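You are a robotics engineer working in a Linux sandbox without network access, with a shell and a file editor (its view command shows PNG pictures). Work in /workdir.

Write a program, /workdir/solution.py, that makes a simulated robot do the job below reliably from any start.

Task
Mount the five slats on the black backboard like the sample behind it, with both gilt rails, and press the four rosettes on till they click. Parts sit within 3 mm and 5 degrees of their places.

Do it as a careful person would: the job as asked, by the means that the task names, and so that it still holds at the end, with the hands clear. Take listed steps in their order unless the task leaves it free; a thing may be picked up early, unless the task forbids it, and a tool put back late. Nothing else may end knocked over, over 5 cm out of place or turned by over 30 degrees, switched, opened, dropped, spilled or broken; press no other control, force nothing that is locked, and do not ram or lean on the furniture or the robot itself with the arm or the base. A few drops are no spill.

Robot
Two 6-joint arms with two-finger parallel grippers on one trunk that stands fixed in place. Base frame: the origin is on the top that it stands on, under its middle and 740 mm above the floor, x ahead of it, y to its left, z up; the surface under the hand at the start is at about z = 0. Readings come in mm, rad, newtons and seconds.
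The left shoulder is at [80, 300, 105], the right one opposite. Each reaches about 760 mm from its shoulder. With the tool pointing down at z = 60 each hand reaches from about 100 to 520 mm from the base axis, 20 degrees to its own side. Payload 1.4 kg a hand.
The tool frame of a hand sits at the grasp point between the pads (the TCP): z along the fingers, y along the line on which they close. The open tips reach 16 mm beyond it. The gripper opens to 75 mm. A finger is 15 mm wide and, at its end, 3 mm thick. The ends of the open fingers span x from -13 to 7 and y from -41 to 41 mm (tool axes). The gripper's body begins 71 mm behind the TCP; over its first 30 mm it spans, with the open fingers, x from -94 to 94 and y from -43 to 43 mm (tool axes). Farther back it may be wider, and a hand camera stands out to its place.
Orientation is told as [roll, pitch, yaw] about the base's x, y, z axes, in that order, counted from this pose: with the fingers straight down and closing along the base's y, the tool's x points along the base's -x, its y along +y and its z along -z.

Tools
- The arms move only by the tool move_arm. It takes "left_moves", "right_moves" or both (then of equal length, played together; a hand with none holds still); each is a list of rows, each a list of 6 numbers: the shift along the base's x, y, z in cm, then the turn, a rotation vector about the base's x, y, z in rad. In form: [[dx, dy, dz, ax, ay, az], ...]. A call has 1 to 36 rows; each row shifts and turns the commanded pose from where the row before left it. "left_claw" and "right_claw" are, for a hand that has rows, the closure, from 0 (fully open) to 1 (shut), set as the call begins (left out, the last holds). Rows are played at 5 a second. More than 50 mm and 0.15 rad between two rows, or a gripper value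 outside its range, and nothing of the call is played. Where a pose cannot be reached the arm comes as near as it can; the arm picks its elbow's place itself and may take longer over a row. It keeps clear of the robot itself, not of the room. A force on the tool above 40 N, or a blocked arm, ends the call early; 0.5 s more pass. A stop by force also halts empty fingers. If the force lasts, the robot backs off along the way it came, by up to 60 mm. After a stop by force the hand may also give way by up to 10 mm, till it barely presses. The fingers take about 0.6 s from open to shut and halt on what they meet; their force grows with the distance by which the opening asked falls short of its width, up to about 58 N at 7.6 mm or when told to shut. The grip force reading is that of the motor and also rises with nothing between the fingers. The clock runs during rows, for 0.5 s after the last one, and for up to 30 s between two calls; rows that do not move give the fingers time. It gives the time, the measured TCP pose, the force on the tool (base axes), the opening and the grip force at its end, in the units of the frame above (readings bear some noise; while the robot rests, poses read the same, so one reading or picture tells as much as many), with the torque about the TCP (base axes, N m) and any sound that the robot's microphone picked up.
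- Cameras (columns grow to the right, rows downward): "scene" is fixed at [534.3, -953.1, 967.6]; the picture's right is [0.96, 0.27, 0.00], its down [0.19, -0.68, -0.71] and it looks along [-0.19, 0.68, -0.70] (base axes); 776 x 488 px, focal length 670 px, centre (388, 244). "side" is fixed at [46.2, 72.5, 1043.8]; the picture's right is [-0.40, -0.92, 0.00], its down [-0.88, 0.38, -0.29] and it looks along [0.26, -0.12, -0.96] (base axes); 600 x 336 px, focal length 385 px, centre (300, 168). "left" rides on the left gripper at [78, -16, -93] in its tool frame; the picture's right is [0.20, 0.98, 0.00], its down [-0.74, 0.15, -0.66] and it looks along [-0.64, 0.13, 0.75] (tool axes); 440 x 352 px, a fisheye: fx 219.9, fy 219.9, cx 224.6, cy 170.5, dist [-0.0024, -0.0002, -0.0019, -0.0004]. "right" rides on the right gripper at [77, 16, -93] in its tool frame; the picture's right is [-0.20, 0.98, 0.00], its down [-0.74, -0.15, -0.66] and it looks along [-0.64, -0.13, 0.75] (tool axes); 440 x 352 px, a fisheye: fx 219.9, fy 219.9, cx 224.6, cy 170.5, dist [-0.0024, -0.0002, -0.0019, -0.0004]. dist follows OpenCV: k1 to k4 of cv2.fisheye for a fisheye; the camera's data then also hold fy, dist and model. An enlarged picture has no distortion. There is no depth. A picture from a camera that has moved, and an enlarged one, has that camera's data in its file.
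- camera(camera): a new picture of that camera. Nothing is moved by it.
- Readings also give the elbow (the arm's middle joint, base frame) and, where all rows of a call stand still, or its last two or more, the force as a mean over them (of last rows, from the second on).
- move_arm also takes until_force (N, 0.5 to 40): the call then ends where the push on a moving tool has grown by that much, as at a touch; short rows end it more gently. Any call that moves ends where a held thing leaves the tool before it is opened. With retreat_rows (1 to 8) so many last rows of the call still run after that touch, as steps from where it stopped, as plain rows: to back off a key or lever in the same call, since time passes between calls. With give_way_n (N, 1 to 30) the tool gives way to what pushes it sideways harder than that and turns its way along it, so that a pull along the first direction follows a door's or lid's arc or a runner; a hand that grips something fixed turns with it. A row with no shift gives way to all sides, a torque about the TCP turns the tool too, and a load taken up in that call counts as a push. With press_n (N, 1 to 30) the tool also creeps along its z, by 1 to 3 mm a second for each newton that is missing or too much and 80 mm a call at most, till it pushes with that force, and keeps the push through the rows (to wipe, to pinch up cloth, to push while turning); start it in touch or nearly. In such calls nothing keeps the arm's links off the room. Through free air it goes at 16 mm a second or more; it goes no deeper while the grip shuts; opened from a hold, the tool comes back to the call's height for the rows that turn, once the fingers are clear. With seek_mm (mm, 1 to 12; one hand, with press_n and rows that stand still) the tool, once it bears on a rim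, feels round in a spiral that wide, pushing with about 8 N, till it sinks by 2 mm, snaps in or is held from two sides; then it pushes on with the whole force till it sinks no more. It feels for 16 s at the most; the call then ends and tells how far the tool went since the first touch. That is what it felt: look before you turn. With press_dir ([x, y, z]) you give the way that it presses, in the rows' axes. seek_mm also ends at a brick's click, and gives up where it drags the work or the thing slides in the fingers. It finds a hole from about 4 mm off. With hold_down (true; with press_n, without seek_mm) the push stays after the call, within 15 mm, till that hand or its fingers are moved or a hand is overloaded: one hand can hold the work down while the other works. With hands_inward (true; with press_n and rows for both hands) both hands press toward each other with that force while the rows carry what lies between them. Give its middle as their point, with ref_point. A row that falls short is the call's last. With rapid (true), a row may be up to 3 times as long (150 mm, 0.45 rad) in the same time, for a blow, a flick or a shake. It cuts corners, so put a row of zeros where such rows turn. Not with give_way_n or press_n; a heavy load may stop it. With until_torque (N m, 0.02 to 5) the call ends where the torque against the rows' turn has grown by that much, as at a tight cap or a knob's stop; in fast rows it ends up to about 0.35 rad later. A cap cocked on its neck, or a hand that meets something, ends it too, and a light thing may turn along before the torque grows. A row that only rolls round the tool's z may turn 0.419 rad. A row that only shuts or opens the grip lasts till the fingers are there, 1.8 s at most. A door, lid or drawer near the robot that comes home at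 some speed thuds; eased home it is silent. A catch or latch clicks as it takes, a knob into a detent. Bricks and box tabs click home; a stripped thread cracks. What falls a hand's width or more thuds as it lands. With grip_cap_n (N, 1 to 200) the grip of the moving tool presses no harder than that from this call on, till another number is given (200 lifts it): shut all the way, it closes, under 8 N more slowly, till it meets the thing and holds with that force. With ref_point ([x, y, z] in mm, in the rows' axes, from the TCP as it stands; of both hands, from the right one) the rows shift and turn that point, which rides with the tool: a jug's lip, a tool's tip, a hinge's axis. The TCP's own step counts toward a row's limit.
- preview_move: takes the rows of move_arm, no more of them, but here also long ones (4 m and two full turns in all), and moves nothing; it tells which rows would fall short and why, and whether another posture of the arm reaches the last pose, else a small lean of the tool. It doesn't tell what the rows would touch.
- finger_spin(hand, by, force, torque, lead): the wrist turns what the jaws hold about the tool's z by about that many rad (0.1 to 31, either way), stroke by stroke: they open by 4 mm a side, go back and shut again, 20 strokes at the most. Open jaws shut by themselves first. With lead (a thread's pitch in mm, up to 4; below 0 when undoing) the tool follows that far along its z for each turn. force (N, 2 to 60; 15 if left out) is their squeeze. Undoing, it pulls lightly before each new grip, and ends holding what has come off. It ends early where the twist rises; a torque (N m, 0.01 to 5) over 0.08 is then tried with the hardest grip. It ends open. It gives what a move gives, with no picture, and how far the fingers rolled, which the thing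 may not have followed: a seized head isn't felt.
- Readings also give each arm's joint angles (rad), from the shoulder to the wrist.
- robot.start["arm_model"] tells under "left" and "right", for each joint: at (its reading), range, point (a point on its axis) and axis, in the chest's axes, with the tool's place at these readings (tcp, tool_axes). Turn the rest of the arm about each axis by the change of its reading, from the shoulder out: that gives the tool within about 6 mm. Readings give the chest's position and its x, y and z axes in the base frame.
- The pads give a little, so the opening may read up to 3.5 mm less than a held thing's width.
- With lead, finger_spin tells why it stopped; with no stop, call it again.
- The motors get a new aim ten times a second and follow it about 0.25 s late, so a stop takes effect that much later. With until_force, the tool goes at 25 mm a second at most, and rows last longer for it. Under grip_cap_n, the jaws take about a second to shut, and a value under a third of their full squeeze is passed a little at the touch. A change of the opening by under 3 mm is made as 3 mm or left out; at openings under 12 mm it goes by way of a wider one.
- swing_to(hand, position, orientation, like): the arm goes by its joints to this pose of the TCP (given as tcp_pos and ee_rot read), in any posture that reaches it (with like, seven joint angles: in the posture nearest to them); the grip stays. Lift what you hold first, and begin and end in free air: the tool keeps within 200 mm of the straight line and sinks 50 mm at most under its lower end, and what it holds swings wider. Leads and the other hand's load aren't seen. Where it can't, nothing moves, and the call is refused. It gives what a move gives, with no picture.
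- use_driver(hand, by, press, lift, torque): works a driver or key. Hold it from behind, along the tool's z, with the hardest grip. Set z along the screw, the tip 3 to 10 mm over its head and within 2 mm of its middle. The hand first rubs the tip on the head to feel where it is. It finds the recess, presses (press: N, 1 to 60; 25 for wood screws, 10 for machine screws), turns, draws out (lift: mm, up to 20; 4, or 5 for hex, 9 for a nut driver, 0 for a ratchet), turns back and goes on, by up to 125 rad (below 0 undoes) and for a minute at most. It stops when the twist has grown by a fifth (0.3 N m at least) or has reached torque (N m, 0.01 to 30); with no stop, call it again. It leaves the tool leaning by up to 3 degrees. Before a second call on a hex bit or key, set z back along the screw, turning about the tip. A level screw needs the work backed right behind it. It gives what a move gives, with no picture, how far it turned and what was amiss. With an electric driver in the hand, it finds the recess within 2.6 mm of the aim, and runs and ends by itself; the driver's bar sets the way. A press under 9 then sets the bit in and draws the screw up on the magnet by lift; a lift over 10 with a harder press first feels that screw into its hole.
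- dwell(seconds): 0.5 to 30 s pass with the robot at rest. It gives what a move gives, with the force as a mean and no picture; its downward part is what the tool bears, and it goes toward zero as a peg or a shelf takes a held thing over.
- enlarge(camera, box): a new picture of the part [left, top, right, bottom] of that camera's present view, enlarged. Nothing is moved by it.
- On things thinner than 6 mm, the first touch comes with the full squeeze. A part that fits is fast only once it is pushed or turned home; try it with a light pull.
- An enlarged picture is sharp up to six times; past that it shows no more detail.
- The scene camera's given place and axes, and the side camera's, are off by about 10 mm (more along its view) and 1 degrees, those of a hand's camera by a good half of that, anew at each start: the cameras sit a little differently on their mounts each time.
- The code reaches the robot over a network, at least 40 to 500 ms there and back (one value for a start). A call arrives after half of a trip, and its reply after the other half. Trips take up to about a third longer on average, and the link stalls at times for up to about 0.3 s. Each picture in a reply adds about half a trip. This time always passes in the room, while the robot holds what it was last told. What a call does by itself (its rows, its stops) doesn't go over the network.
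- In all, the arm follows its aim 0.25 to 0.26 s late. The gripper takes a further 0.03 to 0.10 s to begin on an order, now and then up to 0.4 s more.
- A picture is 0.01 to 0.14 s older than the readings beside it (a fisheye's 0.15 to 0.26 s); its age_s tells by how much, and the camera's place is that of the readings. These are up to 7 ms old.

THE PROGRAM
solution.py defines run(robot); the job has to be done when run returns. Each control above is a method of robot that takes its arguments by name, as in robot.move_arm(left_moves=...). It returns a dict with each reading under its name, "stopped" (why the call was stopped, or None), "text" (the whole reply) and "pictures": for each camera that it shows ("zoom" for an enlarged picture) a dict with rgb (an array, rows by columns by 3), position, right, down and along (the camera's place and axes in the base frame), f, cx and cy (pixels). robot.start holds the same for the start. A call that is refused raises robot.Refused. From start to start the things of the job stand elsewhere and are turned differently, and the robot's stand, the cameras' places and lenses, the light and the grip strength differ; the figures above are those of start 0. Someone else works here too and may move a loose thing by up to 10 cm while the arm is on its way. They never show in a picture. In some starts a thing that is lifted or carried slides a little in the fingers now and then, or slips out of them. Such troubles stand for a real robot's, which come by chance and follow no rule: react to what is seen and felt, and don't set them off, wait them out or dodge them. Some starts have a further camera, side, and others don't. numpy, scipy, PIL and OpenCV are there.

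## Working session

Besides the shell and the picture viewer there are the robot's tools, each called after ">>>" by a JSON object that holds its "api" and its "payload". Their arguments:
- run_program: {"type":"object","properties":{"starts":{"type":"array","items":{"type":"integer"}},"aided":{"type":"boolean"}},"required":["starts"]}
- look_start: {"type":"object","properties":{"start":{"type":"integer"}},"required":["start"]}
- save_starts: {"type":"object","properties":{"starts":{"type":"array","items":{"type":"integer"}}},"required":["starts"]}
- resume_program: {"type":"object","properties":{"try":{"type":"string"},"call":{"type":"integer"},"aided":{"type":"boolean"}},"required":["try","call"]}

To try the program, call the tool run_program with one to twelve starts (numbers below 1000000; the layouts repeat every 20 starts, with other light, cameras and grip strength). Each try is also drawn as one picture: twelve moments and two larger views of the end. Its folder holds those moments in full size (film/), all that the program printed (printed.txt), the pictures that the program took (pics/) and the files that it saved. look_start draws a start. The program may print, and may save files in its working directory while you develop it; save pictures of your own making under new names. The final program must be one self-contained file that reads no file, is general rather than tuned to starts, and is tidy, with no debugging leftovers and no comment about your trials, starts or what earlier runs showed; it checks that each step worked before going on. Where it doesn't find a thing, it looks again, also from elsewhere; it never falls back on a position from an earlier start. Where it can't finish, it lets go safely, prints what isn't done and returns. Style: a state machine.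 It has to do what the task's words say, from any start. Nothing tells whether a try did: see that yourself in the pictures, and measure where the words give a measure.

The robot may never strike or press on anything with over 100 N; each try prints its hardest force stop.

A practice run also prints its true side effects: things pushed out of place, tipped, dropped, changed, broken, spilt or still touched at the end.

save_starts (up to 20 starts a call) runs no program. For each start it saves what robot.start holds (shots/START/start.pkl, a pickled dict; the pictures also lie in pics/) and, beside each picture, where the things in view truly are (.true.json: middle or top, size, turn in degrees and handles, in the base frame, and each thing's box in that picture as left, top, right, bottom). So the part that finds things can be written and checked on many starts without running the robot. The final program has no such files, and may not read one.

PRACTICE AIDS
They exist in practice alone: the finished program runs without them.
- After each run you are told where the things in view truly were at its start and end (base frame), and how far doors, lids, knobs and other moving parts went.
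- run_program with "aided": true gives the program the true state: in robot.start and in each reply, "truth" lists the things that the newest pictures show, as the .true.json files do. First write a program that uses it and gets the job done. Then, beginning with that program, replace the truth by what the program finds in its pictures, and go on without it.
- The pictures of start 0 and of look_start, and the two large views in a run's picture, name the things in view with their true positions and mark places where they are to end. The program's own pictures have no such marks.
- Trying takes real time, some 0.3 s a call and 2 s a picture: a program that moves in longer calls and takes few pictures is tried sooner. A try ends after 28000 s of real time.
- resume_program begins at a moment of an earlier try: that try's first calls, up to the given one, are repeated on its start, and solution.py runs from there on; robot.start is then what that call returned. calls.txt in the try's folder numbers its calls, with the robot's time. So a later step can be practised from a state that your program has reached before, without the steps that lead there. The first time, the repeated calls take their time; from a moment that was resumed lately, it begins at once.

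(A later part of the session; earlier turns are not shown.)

```bash
cd /workdir && cat src/d_arm.py src/e_seeing.py
```

```text
# ----------------------------------------------------------------------------
# The arms
# ----------------------------------------------------------------------------

STILL = np.zeros(6)


class Linkage:
    """An arm's joints as the robot describes them, in the robot's base frame."""

    # Rough masses of the links (kg), and the last joint that carries each.
    masses = ((1.4, 1), (1.0, 2), (0.8, 3), (0.9, 5))
    # Nearer to full stretch, the joints' friction reads as a large force on the tool.
    elbow, straightest_elbow = 2, 0.62

    def __init__(self, start, hand):
        model = start["arm_model"][hand]
        chest = pose(start["chest position"], np.array(start["chest axes"]).T)
        self.moving = [index for index, (low, high) in enumerate(model["range"]) if high > low]
        self.rest = np.array(model["at"])[self.moving]
        self.limits = np.array(model["range"])[self.moving].T
        self.limits[0, self.elbow] = self.straightest_elbow
        self.points = apply(chest, model["point"])[self.moving]
        self.axes = unit(np.array(model["axis"])[self.moving] @ chest[:3, :3].T)
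        self.rest_tool = chest @ pose(model["tcp"], Rotation.from_matrix(np.array(model["tool_axes"]).T).as_matrix())

    def chain(self, angles):
        """The tool's pose, and each joint's point and axis."""
        frame, points, axes = np.eye(4), [], []
        for point, axis, turn in zip(self.points, self.axes, angles - self.rest):
            points.append(apply(frame, point))
            axes.append(frame[:3, :3] @ axis)
            turned = rotation(axis * turn)
            frame = frame @ pose(point - turned @ point, turned)
        return frame @ self.rest_tool, np.array(points), np.array(axes)

    def tool(self, angles):
        return self.chain(angles)[0]

    def load(self, angles):
        """The torque of the arm's own weight on each joint, in N m."""
        tool, points, axes = self.chain(angles)
        middles = [points[1:3].mean(axis=0), points[2:4].mean(axis=0), points[4], 0.6 * points[5] + 0.4 * tool[:3, 3]]
        torques, sideways = np.zeros(len(angles)), np.c_[axes[:, 1], -axes[:, 0]]
        for middle, (mass, last) in zip(middles, self.masses):
            torques[:last + 1] += 9.8e-3 * mass * ((middle - points)[:, :2] * sideways).sum(axis=1)[:last + 1]
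        return torques

    def heading(self, place):
        """The direction from the shoulder to a place."""
        return np.arctan2(*(place - self.points[0])[1::-1])

    def solve(self, goal, margin):
        """Joint angles for a tool pose that keep a margin to their limits, and by how much they miss it."""
        angles, low, high = self.rest.copy(), self.limits[0] + margin, self.limits[1] - margin
        angles[0] += self.axes[0, 2] * (self.heading(goal[:3, 3]) - self.heading(self.rest_tool[:3, 3]))
        for _ in range(25):
            tool, points, axes = self.chain(angles)
            miss = np.r_[goal[:3, 3] - tool[:3, 3], 200 * rotation_vector(goal[:3, :3] @ tool[:3, :3].T)]
            jacobian = np.c_[np.cross(axes, tool[:3, 3] - points), 200 * axes].T
            jacobian *= np.where(miss @ jacobian > 0, angles < high, angles > low)
            step = np.linalg.solve(jacobian.T @ jacobian + 50 * np.eye(len(angles)), miss @ jacobian)
            step *= min(1.0, 0.6 / (np.abs(step).max() + 1e-9))
            previous, angles = angles, np.clip(angles + step, low, high)
            if np.abs(angles - previous).max() < 1e-4:
                break
        return angles, norm(miss)


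class Arm:
    """One arm with its gripper and camera, steered in the world frame."""

    # Doubt in the joints' zeros, their give under load, the base's pose and the hand's mounting.
    doubts = np.array([[0.04] * 6, [0.01] * 6, [30, 30, 3, 0.006, 0.006, 0.05], [1.5, 1.5, 1.5, 0.008, 0.008, 0.008]])
    # A fading shake frees the joints from their friction and centres their play.
    shake = np.array([3.5, -2.8, 2.2, -1.7, 1.3, -0.9, 0.5, 0.0])
    foot = Solid(ring(42, 0, 12), ring(42, 62, 12))
    shoulder = Solid(ring(63, 62, 12), ring(60, 165, 12))
    trunk = Solid(grid([-80, 20], [-50, 50], [0, 500]))

    def __init__(self, robot, hand):
        self.robot, self.hand = robot, hand
        self.side = 1 if hand == "left" else -1
        self.linkage = Linkage(robot.start, hand)
        self.reading = robot.start
        self.base = np.eye(4)
        self.errors = np.zeros(self.doubts.shape)
        self.sightings = []
        self.pictures = [Picture(robot.start["pictures"][hand])]
        roll, pitch, yaw = self.read("ee_rot")
        self.told_eye = inv(tool_pose(self.read("tcp_pos"), yaw, -pitch, roll)) @ self.pictures[0].told_pose
        self.eye = self.told_eye
        self.gains = np.ones(3)
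        self.lens = Solid(apply(self.eye, grid([-11, 11], [-11, 11], [1, -21])), grid([-15], [-8, 8], [-112, -135]))
        self.held = None
        self.grip = None
        self.way_down = []
        self.clicked = False

    def read(self, name):
        return np.array(self.reading[f"{self.hand}_{name}"])

    @property
    def angles(self):
        return self.read("joint angles")[self.linkage.moving]

    @property
    def opening(self):
        return float(self.read("width"))

    @property
    def empty(self):
        """Whether the fingers have shut on nothing."""
        return self.opening < 4.0

    @property
    def tool(self):
        return self.tool_at(self.angles, self.errors)

    def tool_at(self, angles, errors):
        zeros, give, base, mounting = errors
        bent = angles + zeros + give * self.linkage.load(angles)
        return nudged(nudged(self.base, base) @ self.linkage.tool(bent), mounting)

    def solve(self, goal, margin=0.03):
        """The joint readings at which the tool truly stands at the goal, and by how much they miss it."""
        zeros, give, base, mounting = self.errors
        bent, miss = self.linkage.solve(inv(nudged(self.base, base)) @ goal @ inv(nudged(np.eye(4), mounting)), margin)
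        angles = bent - zeros
        for _ in range(2):
            angles = bent - zeros - give * self.linkage.load(angles)
        return angles, miss

    def robot_solids(self):
        """The foot and shoulder of this arm and the trunk, which the hands have to keep clear of."""
        foot = pose(self.linkage.points[0] * [1, 1, 0])
        base = nudged(self.base, self.errors[2])
        return [(self.foot, base @ foot), (self.shoulder, base @ foot), (self.trunk, base)]

    def heading(self, frame):
        """The world direction from the shoulder to a pose."""
        return np.arctan2(*(frame[:3, 3] - apply(self.base, self.linkage.points[0]))[1::-1])

    def find_fingers(self):
        """Measures how the camera sits on the hand, from the open fingers in the pictures so far."""
        picture = self.pictures[0].with_colours(np.mean([each.smooth for each in self.pictures], axis=0))
        outline, told = Gripper.outline(Gripper.full_opening), inv(self.told_eye)
        shifts = grid(*[np.arange(-15, 15.1, 1.5)] * 3)
        pixels = picture.project(apply(told, outline.points + shifts[:, None]))
        across = 1.5 * edge_normals(picture, outline.moved(told))
        contrast = np.tanh((picture.colours(pixels + across) - picture.colours(pixels - across)) @ BRIGHT / 8)
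        guess = told @ pose(shifts[contrast.mean(axis=1).argmax()])
        fit = fit_outline([picture], lambda _: outline, guess, [6, 6, 6, 0.008, 0.008, 0.008], (2, 1.5, 1, 0.7), told)
        self.eye = inv(fit.pose)

    def calibrate(self, camera):
        """Fits the arm's errors to the camera poses measured on the backboard, with this one added."""
        self.sightings.append((self.angles, camera))
        self.find_fingers()

        def misses(scaled):
            errors = scaled.reshape(self.doubts.shape) * self.doubts
            twists = [twist_between(self.tool_at(angles, errors) @ self.eye, seen) / np.repeat([0.5, 0.003], 3)
                      for angles, seen in self.sightings]
            return np.concatenate(twists + [scaled])

        solution = least_squares(misses, (self.errors / self.doubts).ravel(), loss="soft_l1", f_scale=2.0, max_nfev=8)
        self.errors = solution.x.reshape(self.doubts.shape) * self.doubts

    def between(self, start, end, stride):
        """Poses on the straight way from start to end that turn the wrist the way it can.
        They lie closer at both ends, so that the soft arm isn't set swinging."""
        first, last = (np.r_[frame[:3, 3], tool_angles(frame)] for frame in (start, end))
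        for values, frame in ((first, start), (last, end)):
            values[3] = self.heading(frame) + wrapped(values[3] - self.heading(frame))
        count = int(1.4 * max(norm((last - first)[:3]) / stride, norm((last - first)[3:]) / 0.1)) + 1
        shares = np.sin(np.arange(1, count + 1) / count * np.pi / 2) ** 2
        return [tool_pose(values[:3], *values[3:]) for values in first + np.outer(shares, last - first)]

    def play(self, rows, opening=None, **options):
        """Plays rows of base-frame steps (mm, rad), till their end or till a call is stopped."""
        if opening is not None:
            options[f"{self.hand}_claw"] = float(np.clip(1 - opening / Gripper.full_opening, 0, 1))
        rows = np.array(rows, float) * [0.1, 0.1, 0.1, 1, 1, 1]
        for first in range(0, len(rows), 36):
            self.reading = self.robot.move_arm(**{f"{self.hand}_moves": rows[first:first + 36].tolist()}, **options)
            for sound in re.findall(r"snap|click|pop", " ".join(re.findall(r"heard:.*", self.reading["text"]))):
                self.clicked = sound != "pop"
            if self.reading["stopped"]:
                break

    def rows_to(self, goals, stride):
        here, told, rows = self.tool, self.linkage.tool(self.angles), []
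        for goal in goals:
            for step in self.between(here, goal, stride):
                previous, told = told, self.linkage.tool(self.solve(step)[0])
                row = np.r_[told[:3, 3] - previous[:3, 3], rotation_vector(told @ inv(previous))]
                count = int(max(norm(row[:3]) / 45, norm(row[3:]) / 0.14)) + 1
                rows += [row / count] * count
            here = goal
        return rows

    def shaking(self):
        way = np.array([1.0, self.side, 0.8, 0.002, 0.002, 0.005 * self.side])
        return [STILL] + [row for step in np.diff(self.shake, prepend=0.0) for row in (step * way, STILL)]

    def move(self, *goals, stride=30.0, settle=False, opening=None):
        """Moves the tool through the goals; gives whether it got near the last one."""
        self.way_down = []
        self.play(self.rows_to(goals, stride) + (self.shaking() if settle else []) + [STILL] * 2, opening)
        return not self.reading["stopped"] and norm((self.tool - goals[-1])[:3, 3]) < 20.0

    def descend(self, *goals, stride):
        """Moves the tool down through the goals; gives whether nothing held it up."""
        rows = self.rows_to(goals, stride)
        self.way_down += rows
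        self.play(rows + self.shaking() + [STILL] * 2)
        short = self.tool[2, 3] - goals[-1][2, 3]
        return short < (4.5 if self.read("ft_force")[2] > 4.0 else 8.0)

    def back_up(self):
        """Takes the last descent back, and with it the push on whatever held the tool up."""
        rows, self.way_down = [-row for row in self.way_down[::-1]], []
        self.play(rows + [STILL] * 2)

    def feel_in(self, force):
        """Lowers the tool, feels round for the hole if it lands on a rim, and pushes with the force."""
        self.play([STILL] * 5, press_n=force, press_dir=[0, 0, -1], seek_mm=4)

    def press_home(self):
        """Presses down, harder and harder, till a click is heard."""
        for force in (20, 30):
            if not self.clicked:
                self.feel_in(force)
        if not self.clicked:
            self.play([np.r_[-1.5 * UP, 0, 0, 0]] * 36, until_force=36)

    def set_opening(self, opening):
        self.play([STILL] * 3, opening)

    def photograph(self):
        return Picture(self.robot.camera(camera=self.hand)["pictures"][self.hand], self.gains)

    def enlarge(self, box):
        reply = self.robot.enlarge(camera=self.hand, box=[int(edge) for edge in box])
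        return Picture(reply["pictures"]["zoom"], self.gains)

    def balance_white(self):
        """Takes the camera's colour cast out, by the backboard and the gripper in the picture's middle."""
        middle = self.photograph().smooth[110:335, 130:320].reshape(-1, 3) + 1
        self.gains *= WARM_GREY / np.median(middle / middle[:, 1:2], axis=0)


# ----------------------------------------------------------------------------
# What is known of the scene, and looking at it
# ----------------------------------------------------------------------------

TABLE_DOUBT = 6.5


def on_table(frame):
    return flat_pose(*frame[:2, 3], 0.0, yaw_of(frame))


def levelled(frame):
    """A measured pose, put flat on the table if that is where it lies."""
    return on_table(frame) if frame[2, 3] < TABLE_DOUBT and tilt_of(frame) < 0.05 else frame


@dataclass
class Search:
    """How a part is looked for: the doubt along and about its axes, and how far off its edges may lie."""

    doubt: tuple
    reach: float


@dataclass(eq=False)
class Part:
    """A part of the job: the seats it may take, where it was last seen, and the seat it is on."""

    shape: object
    seats: list
    pose: np.ndarray = None
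    seat: np.ndarray = None
    clicked: bool = False
    tries: int = 0
    failed_grasps: Counter = field(default_factory=Counter)
    false_places: list = field(default_factory=list)


class Scene:
    def __init__(self):
        self.parts = []
        self.sample = Sample.behind_board
        self.sample_parts = ([(Rail(), seat) for seat in Backboard.rail_seats()]
                             + [(Rosette(), seat) for seat in Backboard.rosette_seats()])

    def sample_solids(self):
        return ([(solid, self.sample) for solid in Sample.solids]
                + [(shape.solid, self.sample @ Sample.board @ seat) for shape, seat in self.sample_parts])

    def part_solids(self, without=()):
        return [(part.shape.solid, part.pose) for part in self.parts if part.pose is not None and part not in without]

    def mounted(self):
        return [part for part in self.parts if part.seat is not None]

    def free_seats(self, part):
        taken = [other.seat for other in self.mounted() if other is not part]
        return [seat for seat in part.seats if not any(np.allclose(seat, other) for other in taken)]


class View:
    """What a hand's camera sees from where its arm stands."""

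    def __init__(self, arm, scene):
        self.arm, self.scene = arm, scene
        self.pictures = [arm.photograph()]
        self.tool = arm.tool
        opening = max(arm.opening, arm.held.shape.width - 1 if arm.held else 0)
        self.hand = Gripper.fingers(opening) + [Gripper.body]

    @property
    def camera(self):
        return self.tool @ self.arm.eye

    def aim(self, goal):
        """The goal as the arm has to be told it, given where this view puts the tool."""
        return self.arm.tool @ inv(self.tool) @ goal

    def zoom(self, points, border=10):
        """Adds an enlarged picture of the given world points."""
        picture = self.pictures[0]
        pixels = picture.project(apply(inv(self.camera), points))
        low, high = pixels.min(axis=0) - border, pixels.max(axis=0) + border
        side = np.clip((high - low).max(), 76, 230)
        corner = np.clip((low + high - side) / 2, 0, picture.size - side)
        self.pictures.append(self.arm.enlarge(np.r_[corner, corner + side]))

    def unhidden(self, points, camera, solids, with_held=True):
        """Which world points neither the hand nor the given solids hide from the camera."""
        tool = camera @ inv(self.arm.eye)
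        blockers = [(solid, tool, 1.5) for solid in self.hand]
        blockers += [(solid, raised(frame, -1.5), 1.0) for solid, frame in solids]
        if self.arm.held and with_held:
            blockers.append((self.arm.held.shape.solid, tool @ self.arm.grip, 2.0))
        shown = np.ones(len(points), bool)
        for solid, frame, margin in blockers:
            back = inv(frame)
            shown &= ~solid.hides(apply(back, camera[:3, 3]), apply(back, points), margin)
        return shown

    def shown(self, points, camera, part=None):
        solids = self.scene.part_solids(without=(part, self.arm.held)) + self.scene.sample_solids()
        return self.unhidden(points, camera, solids, part is not self.arm.held)

    def edges(self, shape, frame, camera, part=None):
        """The visible outline, in the world, of a shape that stands at the frame."""
        outline = shape.outline(apply(inv(frame), camera[:3, 3])).moved(frame)
        return outline.only(self.shown(outline.points, camera, part))

    def fit(self, edges_from, guess, spread, slack):
        """Fits a body's world pose; edges_from(camera) gives its outline when it stands at the guess."""
        fit = fit_outline(self.pictures, lambda seen: edges_from(guess @ inv(seen)).moved(inv(guess)),
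                          inv(self.camera) @ guess, spread, slack)
        return Fit(self.camera @ fit.pose, fit.support, fit.count)

    def paint_at(self, part, points):
        """How well the colours at world points match the part's paint, from -1 to 1; 0 where they don't show."""
        colours = np.zeros(points.shape)
        for picture in self.pictures:
            pixels = picture.project(apply(inv(self.camera), points))
            colours = np.where(picture.shows(pixels)[:, None], picture.colours(pixels[None])[0], colours)
        match = 2 * paint_share(colours[None], part.shape.patches[0].paint)[0] - 1
        telling = (colours.max(axis=1) > TOO_DARK) & ((colours[:, 1] < GLARE) | (match > 0))
        return match * telling * self.shown(points, self.camera, part)

    def has_paint(self, part, frame):
        """Whether the colours where the part would stand are its own."""
        patch = part.shape.patches[0]
        spots = grid(np.linspace(patch.start, patch.end, 24), np.linspace(-0.5, 0.5, 9) * patch.width, [10.0])
        match = self.paint_at(part, apply(frame, spots[patch.distance(spots) < -3]))
        return np.count_nonzero(match) > 8 and match[match != 0].mean() > -0.4

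    def starts(self, part, guess):
        """Poses near the guess from which to fit: a round part turned, a long one shifted along to its paint."""
        if part.shape.pressed:
            return [guess @ flat_pose(0, 0, 0, turn) for turn in np.radians([0, 10, -10])]
        patch, shifts = part.shape.patches[0], np.arange(-110, 111, 2)
        along = np.arange(patch.start + shifts[0], patch.end + shifts[-1], 2)
        match = self.paint_at(part, apply(guess, grid(along, range(-10, 11, 4), [part.shape.paint_height])))
        scores = np.convolve(match.reshape(len(along), -1).max(axis=1), np.ones(len(along) - len(shifts) + 1), "valid")
        shift = shifts[(scores - np.abs(shifts) / 50).argmax()]
        return [guess] + [guess @ pose([shift, 0, 0])] * int(abs(shift) > 3)

    def measure(self, part, guess, *searches):
        """The part's world pose, or None if it isn't there. The searches are tried in turn till one is clear."""
        best, bar, found_by = None, part.shape.least_support, None
        for search in searches:
            slack = [step for step in (14.0, 10.0, 7.0, 4.5, 3.0, 2.0, 1.2, 0.7) if step <= search.reach]
            for start in self.starts(part, guess):
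                fit = self.fit(lambda camera: self.edges(part.shape, start, camera, part), start, search.doubt, slack)
                # A later search has to do markedly better than an earlier one.
                needed = bar + 0.08 * (found_by not in (None, search))
                sunk = apply(fit.pose, part.shape.solid.corners)[:, 2].min() < -1.5 * TABLE_DOUBT
                if fit.support > needed and fit.count > 25 and not sunk and self.has_paint(part, fit.pose):
                    best, bar, found_by = fit.pose, fit.support, search
            if bar > 0.8:
                break
        return best

    def register(self, doubt=3.0, slack=(4.0, 2.5, 1.5, 0.8)):
        """Corrects the tool's pose by the backboard and what is mounted on it; gives the fit."""
        def landmarks(camera):
            return Outline.joined([self.edges(Backboard, np.eye(4), camera)]
                                  + [self.edges(part.shape, part.pose, camera, part)
                                     for part in self.scene.mounted() if part is not self.arm.held])

        fit = self.fit(landmarks, np.eye(4), doubt * np.array([1, 1, 1, 0.003, 0.003, 0.003]), slack)
        if fit.support > 0.5 and fit.count > 40:
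            self.tool = inv(fit.pose) @ self.tool
            return True
        return False

    def stud_spots(self):
        """The pixels of small warm spots on a grey ground."""
        colours = self.pictures[0].smooth
        spots = cv2.morphologyEx((colours @ WARM).astype(np.float32), cv2.MORPH_TOPHAT, np.ones((17, 17))) > 13
        warmth = (colours[..., 0] - colours[..., 2]) / (colours[..., 0] + colours[..., 2] + 10)
        grey = cv2.blur((np.abs(warmth) < 0.11).astype(np.float32), (21, 21))
        _, _, stats, middles = cv2.connectedComponentsWithStats(spots.astype(np.uint8))
        area = stats[:, cv2.CC_STAT_AREA]
        return middles[(area > 5) & (area < 500) & (grey[tuple(middles.astype(int).T[::-1])] > 0.4)]

    def find_backboard(self, reach):
        """Corrects the tool's pose by the pattern of pins, which is looked for within reach."""
        picture, camera, spots = self.pictures[0], self.camera, self.stud_spots()
        rays = picture.rays(spots) @ camera[:3, :3].T
        spots, rays = spots[rays[:, 2] < -0.3], rays[rays[:, 2] < -0.3]
        places = camera[:3, 3] + rays * (Backboard.studs[0, 2] - camera[2, 3]) / rays[:, 2:]

        def gaps(board):
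            return picture.project(apply(inv(camera) @ board, Backboard.studs))[:, None] - spots

        def agreement(board, tolerance=3.5):
            return np.exp(-(norm(gaps(board), axis=2).min(axis=1) / tolerance) ** 2).sum()

        def merit(board):
            """Pins that are there count for a placing of the board, pins that should show against it."""
            pins = apply(board, Backboard.studs[:len(Backboard.pins)])
            due = picture.shows(picture.project(apply(inv(camera), pins))) & self.unhidden(pins, camera, [])
            return 2 * agreement(board) - due.sum()

        def refined(board):
            twist, doubt = np.zeros(6), np.array([15, 15, 10, 0.06, 0.06, 0.1])
            for gate in (14, 9, 5):
                apart = norm(gaps(nudged(board, twist)), axis=2)
                near = np.flatnonzero(apart.min(axis=1) < gate)
                pairs = near, apart[near].argmin(axis=1)
                twist = least_squares(lambda x: np.r_[gaps(nudged(board, x))[pairs].ravel(), x / doubt],
                                      twist, loss="soft_l1", max_nfev=10).x
            return nudged(board, twist)

        guesses = [pose(place) @ flat_pose(0, 0, 0, yaw) @ pose(-pin) for place in places
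                   for pin in Backboard.studs[:len(Backboard.pins)] for yaw in (-0.08, 0.0, 0.08)]
        guesses = [board for board in guesses if norm(board[:3, 3]) < reach]
        if not guesses:
            return False
        guesses.sort(key=lambda board: -agreement(board, 10))
        board = max(map(refined, guesses[:12]), key=agreement)
        neighbours = [refined(board @ pose([0, step, 0])) for step in (54, -54) if reach > 54]
        board, *others = sorted([board] + neighbours, key=merit, reverse=True)
        if agreement(board) < 4.5 or (others and merit(board) < max(merit(others[0]) + 1.5, 5.0)):
            return False
        self.tool = inv(board) @ self.tool
        return self.register(doubt=10.0)

    def read_sample(self):
        """Finds the sample and gives its slats' colours from left to right, or None."""
        picture, colours = self.pictures[0], list(Slat.lengths)
        robes = np.array([apply(Sample.board @ seat, grid([-25, -15, 15, 25], [-13, 0, 13], [THICKNESS]))
                          for seat in Backboard.slat_seats()])

        def reading(stand):
            seen = picture.colours(picture.project(apply(inv(self.camera) @ stand, robes)))
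            shares = np.array([paint_share(seen, colour).mean(axis=1) for colour in colours]).T
            columns, order = linear_sum_assignment(-shares)
            return shares[columns, order], [colours[index] for index in order]

        stands = [pose(shift) @ Sample.behind_board for shift in grid(range(-60, 61, 10), range(-90, 91, 6), [0])]
        stand = max(stands, key=lambda each: reading(each)[0].sum() - norm(each - Sample.behind_board) / 200)
        shares, order = reading(stand)
        if shares.min() < 0.25:
            return None
        slats = [(Slat(colour), seat) for colour, seat in zip(order, Backboard.slat_seats())]

        def outline(camera):
            pieces = [(shape, stand @ Sample.board @ seat) for shape, seat in slats + self.scene.sample_parts]
            outlines = []
            for shape, frame in pieces[:7]:
                edges = shape.outline(apply(inv(frame), camera[:3, 3])).moved(frame)
                others = [(other.solid, place) for other, place in pieces if other is not shape]
                outlines.append(edges.only(self.unhidden(edges.points, camera, others)))
            return Outline.joined(outlines)

        fit = self.fit(outline, stand, [20, 20, 2, 0.005, 0.005, 0.05], (12.0, 8.0, 5.0, 3.0, 2.0))
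        self.scene.sample = flat_pose(*fit.pose[:2, 3], 0, yaw_of(fit.pose))
        return order


class TableMap:
    """The table seen from above, pieced together from the sharpest views of each spot."""

    step = 3.0

    def __init__(self, scene):
        xs, ys = np.arange(-270, 430, self.step), np.arange(-570, 571, self.step)
        self.scene = scene
        self.points = grid(xs, ys, [THICKNESS]).reshape(len(xs), len(ys), 3)
        self.colours = np.zeros(self.points.shape, np.float32)
        self.slopes = np.zeros(self.points.shape)
        self.sharpness = np.zeros(self.points.shape[:2])
        self.points[self.covered(Backboard.slab, np.eye(4), 0.0), 2] += Backboard.face
        for part in scene.mounted():
            self.points[self.covered(part.shape.solid, part.pose, 7.0), 2] = part.pose[2, 3] + 2 * THICKNESS

    def covered(self, solid, frame, margin):
        """The spots in which a flat body shows, given the slant at which each spot was seen."""
        near = norm(self.points - frame[:3, 3], axis=2) < np.abs(solid.corners).max() * 1.5 + 60
        levels = frame[2, 3] + np.array([0.0, 7.0, 14.0])[:, None, None]
        spots = self.points[near] + self.slopes[near] * (levels - self.points[near][:, 2:])
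        spots = apply(inv(frame), spots.reshape(-1, 3)) * [1, 1, 0] + 4 * UP
        near[near] = (solid.distance(spots).reshape(3, -1) < margin).any(axis=0)
        return near

    def add(self, view):
        picture, camera = view.pictures[0], view.camera
        seen = apply(inv(camera), self.points)
        pixels = picture.project(seen)
        sharpness = camera[2, 3] / norm(seen, axis=2) ** 3
        better = picture.shows(pixels) & (sharpness > np.maximum(self.sharpness, 2e-6))
        sample = [(solid, raised(frame, 3.0)) for solid, frame in self.scene.sample_solids()]
        better[better] = view.unhidden(self.points[better], camera, sample)
        self.colours[better] = picture.colours(pixels)[better]
        self.sharpness[better] = sharpness[better]
        sights = self.points[better] - camera[:3, 3]
        self.slopes[better] = sights * [1, 1, 0] / sights[:, 2:]

    def find(self, part):
        """Where the map looks most like the part, away from the other parts, and how alike (1 at best)."""
        shape, trust = part.shape, np.ones(self.sharpness.shape)
        for other in self.scene.parts:
            if other is not part and other.pose is not None:
                trust[self.covered(other.shape.solid, other.pose, 3.0)] = 0.0
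        trust *= 0.7 ** np.maximum(sum(self.covered(shape.solid, place, 3.0) for place in part.false_places) - 1, 0)
        shares = [paint_share(self.colours, patch.paint) * trust for patch in shape.patches]
        reach = int((np.abs(shape.solid.corners).max() + 14) / self.step)
        offsets = grid(*[np.arange(-reach, reach + 1) * self.step] * 2, [0]).reshape(2 * reach + 1, -1, 3)
        found, best = None, 0.25
        for yaw in shape.yaws:
            score = 0.0
            for patch, share in zip(shape.patches, shares):
                distance = patch.distance(offsets @ rotation(yaw * UP))
                inside, around = distance < -1.5, (distance > 4) & (distance < 12)
                stencil = patch.weight * (inside / inside.sum() - 1.3 * around / around.sum())
                score = score + cv2.filter2D(share, -1, stencil.astype(np.float32), borderType=cv2.BORDER_CONSTANT)
            spot = np.unravel_index(score.argmax(), score.shape)
            if score[spot] > best:
                place = self.points[spot] + self.slopes[spot] * (shape.paint_height - THICKNESS)
                found, best = flat_pose(*place - THICKNESS * UP, yaw), score[spot]
        return found, best
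```

```bash
cd /workdir && cat src/f_planning.py
```

```text
# ----------------------------------------------------------------------------
# Planning: which arm takes a part how, and where it puts it
# ----------------------------------------------------------------------------

LIFT_HEIGHT = 48.0
TRAVEL_HEIGHT = 88.0
CLEAR_OF_SAMPLE = 105.0
TURNING_LINE = -15.0
FARTHEST_ACROSS = 270.0
FINGER_ROOM = 5.5


@dataclass
class Transfer:
    """One arm's carrying a part to a target, which lies on a seat or is a stop on the way."""

    arm: Arm
    grasp: Grasp
    source: np.ndarray
    target: np.ndarray
    seat: np.ndarray
    cost: float


def backed_off(tool, height):
    """A pose so much higher: straight up at first, then back along the fingers."""
    return nudged(raised(tool, min(height, 10.0)), [0, 0, max(height - 10.0, 0.0) / tool[2, 2], 0, 0, 0])


def way_out(tool, scene):
    """The poses that lead from a working pose up into free air, away from the sample."""
    rise = max(LIFT_HEIGHT - tool[2, 3], 0.0)
    lifted = backed_off(tool, rise)
    x, y, z = lifted[:3, 3]
    free = [min(x, scene.sample[0, 3] - CLEAR_OF_SAMPLE), y, max(z, TRAVEL_HEIGHT)]
    return [raised(tool, min(rise, 10.0)), lifted, pose(free, tool[:3, :3])]


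def clear_of_trunk(tool):
    """A pose drawn ahead if it lies so close before the trunk that the wrist can't turn there."""
    x, y, z = tool[:3, 3]
    return pose([max(x, TURNING_LINE) if abs(y) < 200 else x, y, z], tool[:3, :3])


class Planner:
    """Plans the next transfer of one part in the scene as it stands."""

    def __init__(self, arms, scene, part, shape=None):
        self.arms, self.scene, self.part, self.shape = arms, scene, part, shape or part.shape
        self.solids = (Backboard.solids() + scene.sample_solids() + scene.part_solids(without=(part,))
                       + [solid for arm in arms for solid in arm.robot_solids()])
        self.backs = [inv(frame) for _, frame in self.solids]
        self.skins = [apply(frame, solid.skin()) for solid, frame in self.solids]
        self.tops = np.array([skin[:, 2].max() for skin in self.skins])
        opening = self.shape.width + 2 * FINGER_ROOM
        self.tips = Gripper.fingers(opening, 0, 3)
        self.hand = Gripper.fingers(opening, 2) + [Gripper.body, Gripper.wrist]
        self.known_costs = {}
        self.start = levelled(part.pose)

    def clearance(self, bodies, frame, floor):
        """How near the bodies at the frame come to the things that stand higher than the floor."""
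        corners = apply(frame, np.vstack([body.corners for body in bodies]))
        low, high, back = corners.min(axis=0) - 15, corners.max(axis=0) + 15, inv(frame)
        nearest = 15.0 if floor else min(15.0, corners[:, 2].min())
        for index in np.flatnonzero(self.tops > max(floor, low[2])):
            nearest = min(nearest, self.solids[index][0].distance(apply(self.backs[index], corners)).min())
            skin = self.skins[index]
            close = apply(back, skin[((skin > low) & (skin < high)).all(axis=1)])
            nearest = min([nearest] + [body.distance(close).min() for body in bodies if len(close)])
        return nearest

    def working_cost(self, arm, tool, floor):
        """How awkward it is for the arm to work at a tool pose; infinite if it can't."""
        key = (arm.hand, tool.round(2).tobytes())
        if key not in self.known_costs:
            self.known_costs[key] = np.inf
            angles, miss = arm.solve(tool, margin=0.08)
            above, lifted, free = way_out(tool, self.scene)
            reaches = miss < 1.0 and max(arm.solve(step)[1] for step in (lifted, free)) < 4.0
            if reaches and arm.side * tool[1, 3] > -FARTHEST_ACROSS:
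                steps = [tool, above, lifted] + arm.between(lifted, free, 30.0)
                hand = self.hand + [arm.lens, Gripper.motor(angles[5])]
                tips_room = min(self.clearance(self.tips, step, floor + 4) for step in steps)
                hand_room = min(self.clearance(hand, step, 0) for step in steps)
                if tips_room > -3.0 and hand_room > 2.0:
                    slack = np.minimum(angles - arm.linkage.limits[0], arm.linkage.limits[1] - angles)
                    squeeze = max(7.0 - tips_room, 7.0 - hand_room / 2, 0)
                    self.known_costs[key] = 25 * np.maximum(0.4 - slack, 0).sum() + squeeze ** 2 / 3
        return self.known_costs[key]

    def taking_cost(self, arm, grasp, source):
        """How awkward it is to take the part from a pose; the sample should not hide it from the camera."""
        tool = source @ grasp.pose
        eye, corners = (backed_off(tool, 30.0) @ arm.eye)[:3, 3], apply(source, self.shape.solid.corners)
        hidden = [solid.hides(apply(inv(frame), eye), apply(inv(frame), corners), -3.0)
                  for solid, frame in self.scene.sample_solids()]
        return grasp.cost + self.working_cost(arm, tool, source[2, 3]) + 20 * np.any(hidden, axis=0).mean()

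    def clears(self, frame):
        """Whether the part, carried at the frame, keeps clear of the tall things."""
        return self.clearance([self.shape.solid], frame, TRAVEL_HEIGHT - 20) > 10

    def way_up(self, tool, grip):
        """The way out with the part in hand: one that lies under a shoulder is drawn out before it rises."""
        above, lifted, free = way_out(tool, self.scene)
        shifts = (pose([ahead, 0, 0]) for ahead in range(0, 151, 30))
        shift = next((shift for shift in shifts if self.clears(shift @ free @ grip)), np.eye(4))
        return [above, lifted, shift @ lifted, shift @ free]

    def carrying_way(self, arm, grip, start, end):
        """The poses on the way between two tool poses, and whether the held part clears the tall things
        on it. Where the straight way won't do, the part is drawn back from the sample while it turns."""
        ends = [self.way_up(tool, grip)[-1] for tool in (start, end)]
        for way in ([], [pose([TURNING_LINE, *tool[1:3, 3]], tool[:3, :3]) for tool in ends]):
            corners = [ends[0], *way, ends[1]]
            steps = [step for leg in zip(corners, corners[1:]) for step in arm.between(*leg, 30.0)]
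            if all(self.clears(step @ grip) for step in steps) and all(arm.solve(step)[1] < 4.0 for step in way):
                return way, True
        return way, False

    def best_transfer(self, source, targets, on_seat):
        """The least awkward transfer from a pose to one of the targets, or None."""
        shape, best, limit = self.shape, None, np.inf
        for grasp, arm in itertools.product(sorted(shape.grasps, key=lambda each: each.cost), self.arms):
            if grasp.cost >= limit or (on_seat and not (grasp.mounts and shape.mounts_from(source))):
                continue
            taking = self.taking_cost(arm, grasp, source)
            taking += 5.0 * self.part.failed_grasps[grasp] * (source is self.start)
            for target, turn in itertools.product(targets, shape.turns) if taking < limit else ():
                turned = target @ turn
                tool = turned @ grasp.pose
                yaw = tool_angles(tool)[0]
                facing = abs(wrapped(yaw - arm.heading(tool))) / 10
                # A red rosette can't be told from a red slat, so the camera should look past it outward.
                facing += 10 * max(-np.sin(yaw) * np.sign(target[1, 3]), 0) * (on_seat and shape.pressed)
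                cost = taking + facing + self.working_cost(arm, tool, target[2, 3])
                if cost < limit and self.carrying_way(arm, inv(grasp.pose), source @ grasp.pose, tool)[1]:
                    best, limit = Transfer(arm, grasp, source, turned, target if on_seat else None, cost), cost
        return best

    def stops(self):
        """Free places where the part can be laid down to be taken anew, by either arm."""
        body = [self.shape.solid]
        return [stop for stop in self.shape.stops if self.clearance(body, stop, stop[2, 3] + 4) > 3.0]

    def next_transfer(self):
        """The first transfer of the cheapest route to a seat, or None if there is no route."""
        seats = self.scene.free_seats(self.part)
        if self.shape.on_side:
            righted = Planner(self.arms, self.scene, self.part, Rail())
            stops = [stop for stop in righted.stops() if righted.best_transfer(stop, seats, on_seat=True)]
            return self.best_transfer(self.start, stops, on_seat=False)
        routes, best, limit = [(0.0, None, self.start)], None, np.inf
        for _ in range(3):
            for cost, first, place in routes:
                last = self.best_transfer(place, seats, on_seat=True)
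                if last and cost + last.cost < limit:
                    best, limit = first or last, cost + last.cost
            onward = []
            for stop in self.stops():
                legs = [(cost + 6.0 + leg.cost, first or leg, stop) for cost, first, place in routes
                        if cost + 6.0 < limit and place is not stop and (leg := self.best_transfer(place, [stop], False))]
                onward += [min(legs, key=lambda route: route[0])] if legs else []
            routes = onward
        return best
```

```bash
cd /workdir && cat src/g_job.py
```

```text
# ----------------------------------------------------------------------------
# The job, as a state machine
# ----------------------------------------------------------------------------

class State(Enum):
    SURVEY = auto()
    CHOOSE = auto()
    SEARCH = auto()
    APPROACH = auto()
    GRASP = auto()
    CARRY = auto()
    ALIGN = auto()
    LOWER = auto()
    PRESS = auto()
    RELEASE = auto()
    INSPECT = auto()
    FINISH = auto()
    DONE = auto()


# Tool poses for the left arm, mirrored for the right: x, y, z, yaw and lean (degrees).
# The first two are in the robot's base frame, since the world frame is not yet known then.
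BOARD_SEARCH = [(250, 20, 110, 0, 5), (280, -30, 100, 0, 5), (280, 100, 110, 0, 5), (200, 60, 110, 0, 5)]
BESIDE_BOARD = (300, 300, 110, 0, 5)
CALIBRATION = [(0, 90, 110, 0, 5), (30, 30, 90, 30, 10), (0, 50, 100, -15, 28), (10, 20, 90, -50, 10),
               (0, 30, 105, -95, 12), (45, 60, 88, -118, 0), (55, 90, 90, -50, 0)]
SAMPLE_VIEWS = [(70, 50, 190, 0, 45), (20, 80, 200, -10, 45)]
TABLE_VIEWS = [(-95, 310, 105, 0, 0), (20, 290, 110, 0, 5), (130, 300, 110, 0, 5), (215, 300, 100, 0, 10)]
BOARD_VIEWS = [(0, 70, 110, 0, 5), (120, 110, 100, -10, 5), (-110, 60, 110, -40, 5)]
PARKING = (0, 410, 105, 10, 5)

JUST_SEEN = Search((4, 4, 2, 0.006, 0.006, 0.05), 4.5)
LYING = Search((15, 15, 2, 0.006, 0.006, 0.2), 10.0)
TUMBLED = Search((15, 15, 10, 0.2, 0.1, 0.2), 14.0)
SLID = Search((12, 6, 8, 0.12, 0.2, 0.15), 14.0)

HOVER = 5.0
TRIES_IN_A_ROW = 5
MOST_TRIES = 15
MOST_LOWERINGS = 6


def station(arm, x, y, z, yaw, lean):
    return tool_pose([x, arm.side * y, z], arm.side * np.radians(yaw), np.radians(lean))


def hole_misses(shape, frame, target):
    """How far the holes lie from their places at the most: sideways, and too high."""
    misses = apply(frame, shape.holes) - apply(target, shape.holes)
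    return norm(misses[:, :2], axis=1).max(), misses[:, 2].max()


def likeliest_offset(failures, facing):
    """Where a part most likely goes onto its pins, given the offsets at which it came down on them.
    The camera is least sure of its place in the direction in which the hand faces."""
    offsets = grid(*[np.arange(-3, 3.1, 0.25)] * 2, [0])
    odds = np.exp(-norm(offsets @ rotation(facing * UP) / [1.3, 0.85, 1], axis=1) ** 2 / 2)
    for failure in failures:
        odds *= 1.02 - np.exp(-(norm((offsets - failure)[:, :2], axis=1) / 1.4) ** 4)
    return offsets[odds.argmax()]


def without_spin(shape, frame, like):
    """A round part's pose without the turn that only tells where its ribs stand."""
    return frame @ flat_pose(0, 0, 0, yaw_of(inv(frame) @ like)) if shape.pressed else frame


class Job:
    def __init__(self, robot):
        self.robot = robot
        self.arms = [Arm(robot, "left"), Arm(robot, "right")]
        self.parked = set(self.arms)
        self.scene = Scene()
        self.unchecked = []
        self.part = None
        self.transfer = None
        self.landing = None
        self.failed_offsets = []

    @property
    def arm(self):
        return self.transfer.arm

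    def run(self):
        state = State.SURVEY
        while state is not State.DONE:
            try:
                state = getattr(self, state.name.lower())()
            except self.robot.Refused as refusal:
                print(f"The robot refused a call: {refusal}")
                state = State.DONE if state is State.FINISH else State.FINISH

    # Moving and looking

    def travel(self, arm, goal, **options):
        """Takes the tool through free air to the goal, with the other arm out of the way."""
        if not all(self.park(other) for other in self.arms if other is not arm):
            return False
        self.parked.discard(arm)
        if not self.rise(arm) or (arm.held and arm.empty):
            return False
        way_down = self.way_up(arm, goal)[::-1]
        if arm.held:
            way, _ = Planner(self.arms, self.scene, arm.held).carrying_way(arm, arm.grip, arm.tool, goal)
        else:
            way = [clear_of_trunk(arm.tool), clear_of_trunk(way_down[0])]
        return arm.move(*way, *way_down, goal, **options)

    def way_up(self, arm, tool):
        if arm.held:
            return Planner(self.arms, self.scene, arm.held).way_up(tool, arm.grip)
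        return way_out(tool, self.scene)

    def rise(self, arm):
        """Takes the tool up into free air; gives whether it got there."""
        for _ in range(3):
            if arm.tool[2, 3] > TRAVEL_HEIGHT - 8 and arm.tool[0, 3] < self.scene.sample[0, 3] - CLEAR_OF_SAMPLE + 8:
                return True
            arm.move(*self.way_up(arm, arm.tool))
        return arm.tool[2, 3] > TRAVEL_HEIGHT - 20

    def park(self, arm):
        """Takes an arm out of the way, if it isn't; gives whether it got there."""
        if arm not in self.parked and self.rise(arm) and arm.move(clear_of_trunk(arm.tool), station(arm, *PARKING)):
            self.parked.add(arm)
        return arm in self.parked

    def view_from(self, arm, place):
        self.travel(arm, station(arm, *place), opening=Gripper.full_opening)
        return View(arm, self.scene)

    def close_look(self, view, guess, *searches):
        """Measures the current part in a view, with enlarged pictures where they help."""
        for points in self.part.shape.details:
            view.zoom(apply(guess, points))
        return view.measure(self.part, guess, *searches)

    def note_place(self, part, found):
        """Notes where a part was measured, and whether that is home on a seat."""
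        shape, seats = part.shape, self.scene.free_seats(part) if part.clicked or not part.shape.pressed else []
        part.pose, part.seat = without_spin(shape, found, part.pose), None
        for seat, turn in itertools.product(seats, shape.turns):
            aside, above = hole_misses(shape, found, seat @ turn)
            if aside < 5.0 and abs(above) < 4.0:
                part.pose, part.seat = flat_pose(*seat[:3, 3], yaw_of(found)), seat

    # Getting to know the arms and the scene

    def calibrate(self, arm):
        """Finds the backboard with the arm's camera and calibrates the arm on it."""
        for place in BOARD_SEARCH:
            arm.move(station(arm, *place), settle=True, opening=Gripper.full_opening)
            arm.balance_white()
            view = View(arm, self.scene)
            if view.find_backboard(reach=500.0):
                break
        else:
            arm.move(station(arm, *BESIDE_BOARD))
            return False
        drift = view.tool @ inv(arm.tool)
        turn = flat_pose(0, 0, 0, yaw_of(drift))
        arm.base = pose((view.tool[:3, 3] - apply(turn, arm.tool[:3, 3])) * [1, 1, 0]) @ turn
        arm.calibrate(view.camera)
        for place in CALIBRATION:
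            arm.move(station(arm, *place), settle=True)
            view = View(arm, self.scene)
            arm.pictures.append(view.pictures[0])
            if view.find_backboard(reach=30.0):
                arm.calibrate(view.camera)
        self.parked.discard(arm)
        return len(arm.sightings) >= 4

    def survey(self):
        table, order = TableMap(self.scene), None
        for arm in self.arms:
            arm.set_opening(Gripper.full_opening)
        for arm in self.arms:
            if not self.calibrate(arm):
                print(f"The {arm.hand} hand's camera could not find the backboard.")
                return State.FINISH
            for place in SAMPLE_VIEWS:
                order = order or self.view_from(arm, place).read_sample()
            for place in TABLE_VIEWS[::-1]:
                table.add(self.view_from(arm, place))
            self.park(arm)
        if order is None:
            print("The sample could not be read.")
            return State.FINISH
        slats = [Part(Slat(colour), [seat]) for colour, seat in zip(order, Backboard.slat_seats())]
        # The outer slats come first: they may have to change hands on the bare board.
        self.scene.parts = (sorted(slats, key=lambda slat: -abs(slat.seats[0][1, 3]))
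                            + [Part(Rail(), Backboard.rail_seats()) for _ in range(2)]
                            + [Part(Rosette(), Backboard.rosette_seats()) for _ in range(4)])
        for part in self.scene.parts:
            part.pose, _ = table.find(part)
        return State.CHOOSE

    # Fetching a part

    def choose(self):
        """Picks the next part, layer by layer, and plans its transfer."""
        waiting = [part for part in self.scene.parts if part.seat is None]
        layer = [part for part in waiting if part.shape.layer == waiting[0].shape.layer]
        if self.unchecked and not any(part.shape.layer == self.unchecked[0].shape.layer for part in layer):
            return State.INSPECT
        hopeful = [part for part in layer if part.tries < MOST_TRIES]
        if not hopeful:
            return State.FINISH
        # A part that gives trouble waits till its fellows are out of the way.
        self.part = min(hopeful, key=lambda part: part.tries // TRIES_IN_A_ROW)
        self.part.tries += 1
        self.transfer = self.part.pose is not None and Planner(self.arms, self.scene, self.part).next_transfer()
        return State.APPROACH if self.transfer else State.SEARCH

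    def search(self):
        """Looks for the part anew, first near where it was last known to be."""
        part, table = self.part, TableMap(self.scene)
        near = np.zeros(3) if part.pose is None else part.pose[:3, 3]
        part.pose = None
        places = sorted(itertools.product(self.arms, TABLE_VIEWS + BOARD_VIEWS),
                        key=lambda each: norm(station(each[0], *each[1])[:3, 3] + [40, 0, 0] - near))
        at_hand = [View(arm, self.scene) for arm in self.arms if arm not in self.parked]
        for view in itertools.chain(at_hand, itertools.starmap(self.view_from, places)):
            table.add(view)
            found, likeness = table.find(part)
            if likeness > 0.6:
                break
        part.pose = found
        return State.CHOOSE

    def approach(self):
        """Measures the part from just above it, and checks that the planned grasp still fits."""
        part, arm, grasp = self.part, self.arm, self.transfer.grasp
        above = backed_off(part.pose @ grasp.pose, 30.0)
        if not self.travel(arm, above, settle=True, opening=part.shape.width + 2 * FINGER_ROOM):
            part.failed_grasps[grasp] += 1
            return State.CHOOSE
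        view = View(arm, self.scene)
        if Backboard.slab.distance(part.pose[None, :3, 3])[0] < 30.0:
            view.register()
        planned = part.shape
        found = self.close_look(view, part.pose, LYING, TUMBLED)
        for shape in planned.ways_up()[1:] if found is None else ():
            part.shape = shape
            found = view.measure(part, part.pose, LYING, TUMBLED)
        if found is None:
            part.shape = planned
            part.false_places.append(part.pose)
            part.failed_grasps[grasp] += 1
            return State.SEARCH
        self.note_place(part, found)
        moved, _ = hole_misses(part.shape, part.pose, self.transfer.source)
        cost = Planner(self.arms, self.scene, part).taking_cost(arm, grasp, levelled(part.pose))
        as_planned = part.shape is planned and part.seat is None and moved < 15.0 and cost < self.transfer.cost + 5.0
        if as_planned and isinstance(part.shape, Rail) and grasp.mounts:
            as_planned = self.confirm_rail(view)
        return State.GRASP if as_planned else State.CHOOSE

    def confirm_rail(self, view):
        """A rail's long edges tell neither how far along it lies nor which way up, so its nearer hole has to
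        show. If it doesn't, the rail reaches farther or, where it does end there, lies on its side."""
        part = self.part
        hole = min(part.shape.holes, key=lambda each: norm(apply(part.pose, each) - view.camera[:3, 3]))
        if view.fit(lambda _: part.shape.rim(hole).moved(part.pose), part.pose, [0.001] * 6, [0.7]).support > 0.35:
            return True
        beyond = hole + np.outer([20, 24, 28], unit(hole)) + part.shape.paint_height * UP
        if view.paint_at(part, apply(part.pose, beyond)).sum() < 0:
            part.shape = TippedRail()
        else:
            part.pose = part.pose @ pose(20 * unit(hole))
        return False

    def grasp(self):
        part, arm, grasp = self.part, self.arm, self.transfer.grasp.pose
        goals = [raised(part.pose @ grasp, 10.0), part.pose @ grasp]
        for _ in range(3):
            if not arm.descend(*goals, stride=8.0):
                return self.grasp_failed()
            found = self.close_look(View(arm, self.scene), part.pose, JUST_SEEN, LYING)
            if found is None:
                return self.grasp_failed()
            part.pose = without_spin(part.shape, found, part.pose)
            goals = [part.pose @ grasp]
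            if (np.abs(goals[0] - arm.tool)[:3, 3] < [1.8, 1.8, 2.5]).all():
                break
        arm.grip = inv(arm.tool) @ part.pose
        arm.grip[1, 3] -= apply(arm.grip, UP * part.shape.height / 2)[1]
        arm.set_opening(0.0)
        if not part.shape.fits(arm.opening):
            part.shape = next((shape for shape in part.shape.ways_up() if shape.fits(arm.opening)), part.shape)
            arm.set_opening(part.shape.width + 2 * FINGER_ROOM)
            return self.grasp_failed()
        arm.held, part.clicked, self.failed_offsets = part, False, []
        self.transfer.source = part.pose
        return State.CARRY

    def grasp_failed(self):
        self.arm.back_up()
        self.part.failed_grasps[self.transfer.grasp] += 1
        return State.CHOOSE

    # Mounting it

    def look_at_held_part(self):
        """A view from the carrying hand, and whether the part could be measured in the fingers."""
        arm, view = self.arm, View(self.arm, self.scene)
        guess = view.tool @ arm.grip
        found = self.close_look(view, guess, Search(self.part.shape.doubt_in_fingers, 4.5), SLID)
        if found is not None:
            arm.grip = inv(view.tool) @ without_spin(self.part.shape, found, guess)
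        view.register()
        return view, found is not None

    def part_lost(self):
        arm = self.arm
        self.part.pose, arm.held = arm.tool @ arm.grip, None
        return State.SEARCH

    def take_back(self):
        """Gives the transfer up: the part is laid down where it was taken from."""
        self.part.failed_grasps[self.transfer.grasp] += 1
        self.transfer = replace(self.transfer, target=self.transfer.source, seat=None)
        return State.CARRY

    def carry(self):
        arm, transfer = self.arm, self.transfer
        tool = transfer.target @ inv(arm.grip)
        above = backed_off(tool, 30.0) if transfer.seat is None else raised(tool, TRAVEL_HEIGHT - tool[2, 3])
        arrived = any(not arm.empty and self.travel(arm, above, settle=True) for _ in range(2))
        if arm.empty:
            return self.part_lost()
        if arrived:
            return State.ALIGN
        return State.FINISH if transfer.target is transfer.source else self.take_back()

    def align(self):
        """Steers the part, as it sits in the fingers, to just above its target."""
        arm, shape, transfer = self.arm, self.part.shape, self.transfer
        target = pose(likeliest_offset(self.failed_offsets, tool_angles(arm.tool)[0])) @ transfer.target
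        hover = raised(target, HOVER + (shape.plunge if transfer.seat is not None else 6.0))
        for tolerance in (0.8, 0.8, 1.0, 1.3, 1.6, 2.0):
            view, seen = self.look_at_held_part()
            if not seen and transfer.seat is not None:
                return self.take_back()
            self.landing = view.aim(target @ inv(arm.grip))
            aside, above = hole_misses(shape, view.tool @ arm.grip, hover)
            if aside < tolerance * (1 if transfer.seat is not None else 3) and abs(above) < 3.0:
                break
            arm.move(view.aim(hover @ inv(arm.grip)), stride=15.0, settle=True)
            if arm.empty:
                return self.part_lost()
        return State.LOWER

    def lower(self):
        """Lowers the part, and checks that it has gone onto its pins."""
        arm, shape, transfer = self.arm, self.part.shape, self.transfer
        arm.clicked = False
        if transfer.seat is not None and shape.pressed:
            arm.feel_in(12)
            down = arm.clicked
        else:
            down = arm.descend(raised(self.landing, -1.0), stride=3.0) and transfer.seat is None
        if arm.empty:
            arm.back_up()
            return self.part_lost()
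        if down or transfer.target is transfer.source:
            return State.RELEASE
        if transfer.seat is None:
            arm.back_up()
            return self.take_back()
        view, _ = self.look_at_held_part()
        found = view.tool @ arm.grip
        aside, above = hole_misses(shape, found, transfer.target)
        if aside < 4.0 and above < 0.6 * shape.plunge:
            return State.PRESS if shape.pressed else State.RELEASE
        arm.back_up()
        self.failed_offsets.append((found - transfer.target)[:3, 3])
        if len(self.failed_offsets) < MOST_LOWERINGS:
            return State.CARRY
        self.part.tries += TRIES_IN_A_ROW - 1
        return self.take_back()

    def press(self):
        self.arm.press_home()
        return State.RELEASE

    def let_go(self):
        arm = self.arm
        arm.set_opening(self.part.shape.width + 8.0)
        arm.held = None
        arm.move(backed_off(arm.tool, 28.0), stride=8.0)

    def release(self):
        """Lets the part go, and checks from above how it has come to rest."""
        part = self.part
        self.let_go()
        part.pose, part.clicked = self.transfer.target, self.arm.clicked
        if part.shape.on_side and part.pose is not self.transfer.source:
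            part.shape, part.pose = Rail(), on_table(part.pose)
        view = View(self.arm, self.scene)
        view.register()
        found = self.close_look(view, part.pose, JUST_SEEN, LYING, TUMBLED)
        if found is None:
            return State.SEARCH
        self.note_place(part, found)
        if part.seat is not None:
            self.unchecked.append(part)
        return State.CHOOSE

    # Ending

    def inspect(self):
        """Checks a finished layer once more; a part that has left its seat is fetched anew."""
        for arm, place in itertools.product(self.arms, BOARD_VIEWS[:2]):
            if self.unchecked:
                view = self.view_from(arm, place)
                view.register()
                self.unchecked = [part for part in self.unchecked if not self.still_home(view, part)]
        for part in self.unchecked:
            part.seat = None
        self.unchecked = []
        return State.CHOOSE

    def still_home(self, view, part):
        found = view.measure(part, part.pose, JUST_SEEN)
        return found is not None and np.abs(hole_misses(part.shape, found, part.pose)).max() < 3.0

    def finish(self):
        if self.transfer and self.arm.held:
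            arm, source = self.arm, self.transfer.source
            self.travel(arm, raised(source @ inv(arm.grip), 30.0))
            arm.descend(raised(arm.tool, (source - arm.tool @ arm.grip)[2, 3]), stride=3.0)
            self.let_go()
        for arm in self.arms:
            self.park(arm)
        if not self.scene.parts:
            print("Not done: nothing is mounted.")
        for part in self.scene.parts:
            if part.seat is None:
                print(f"Not done: a {part.shape.name} is not mounted.")
        return State.DONE


def run(robot):
    Job(robot).run()
```

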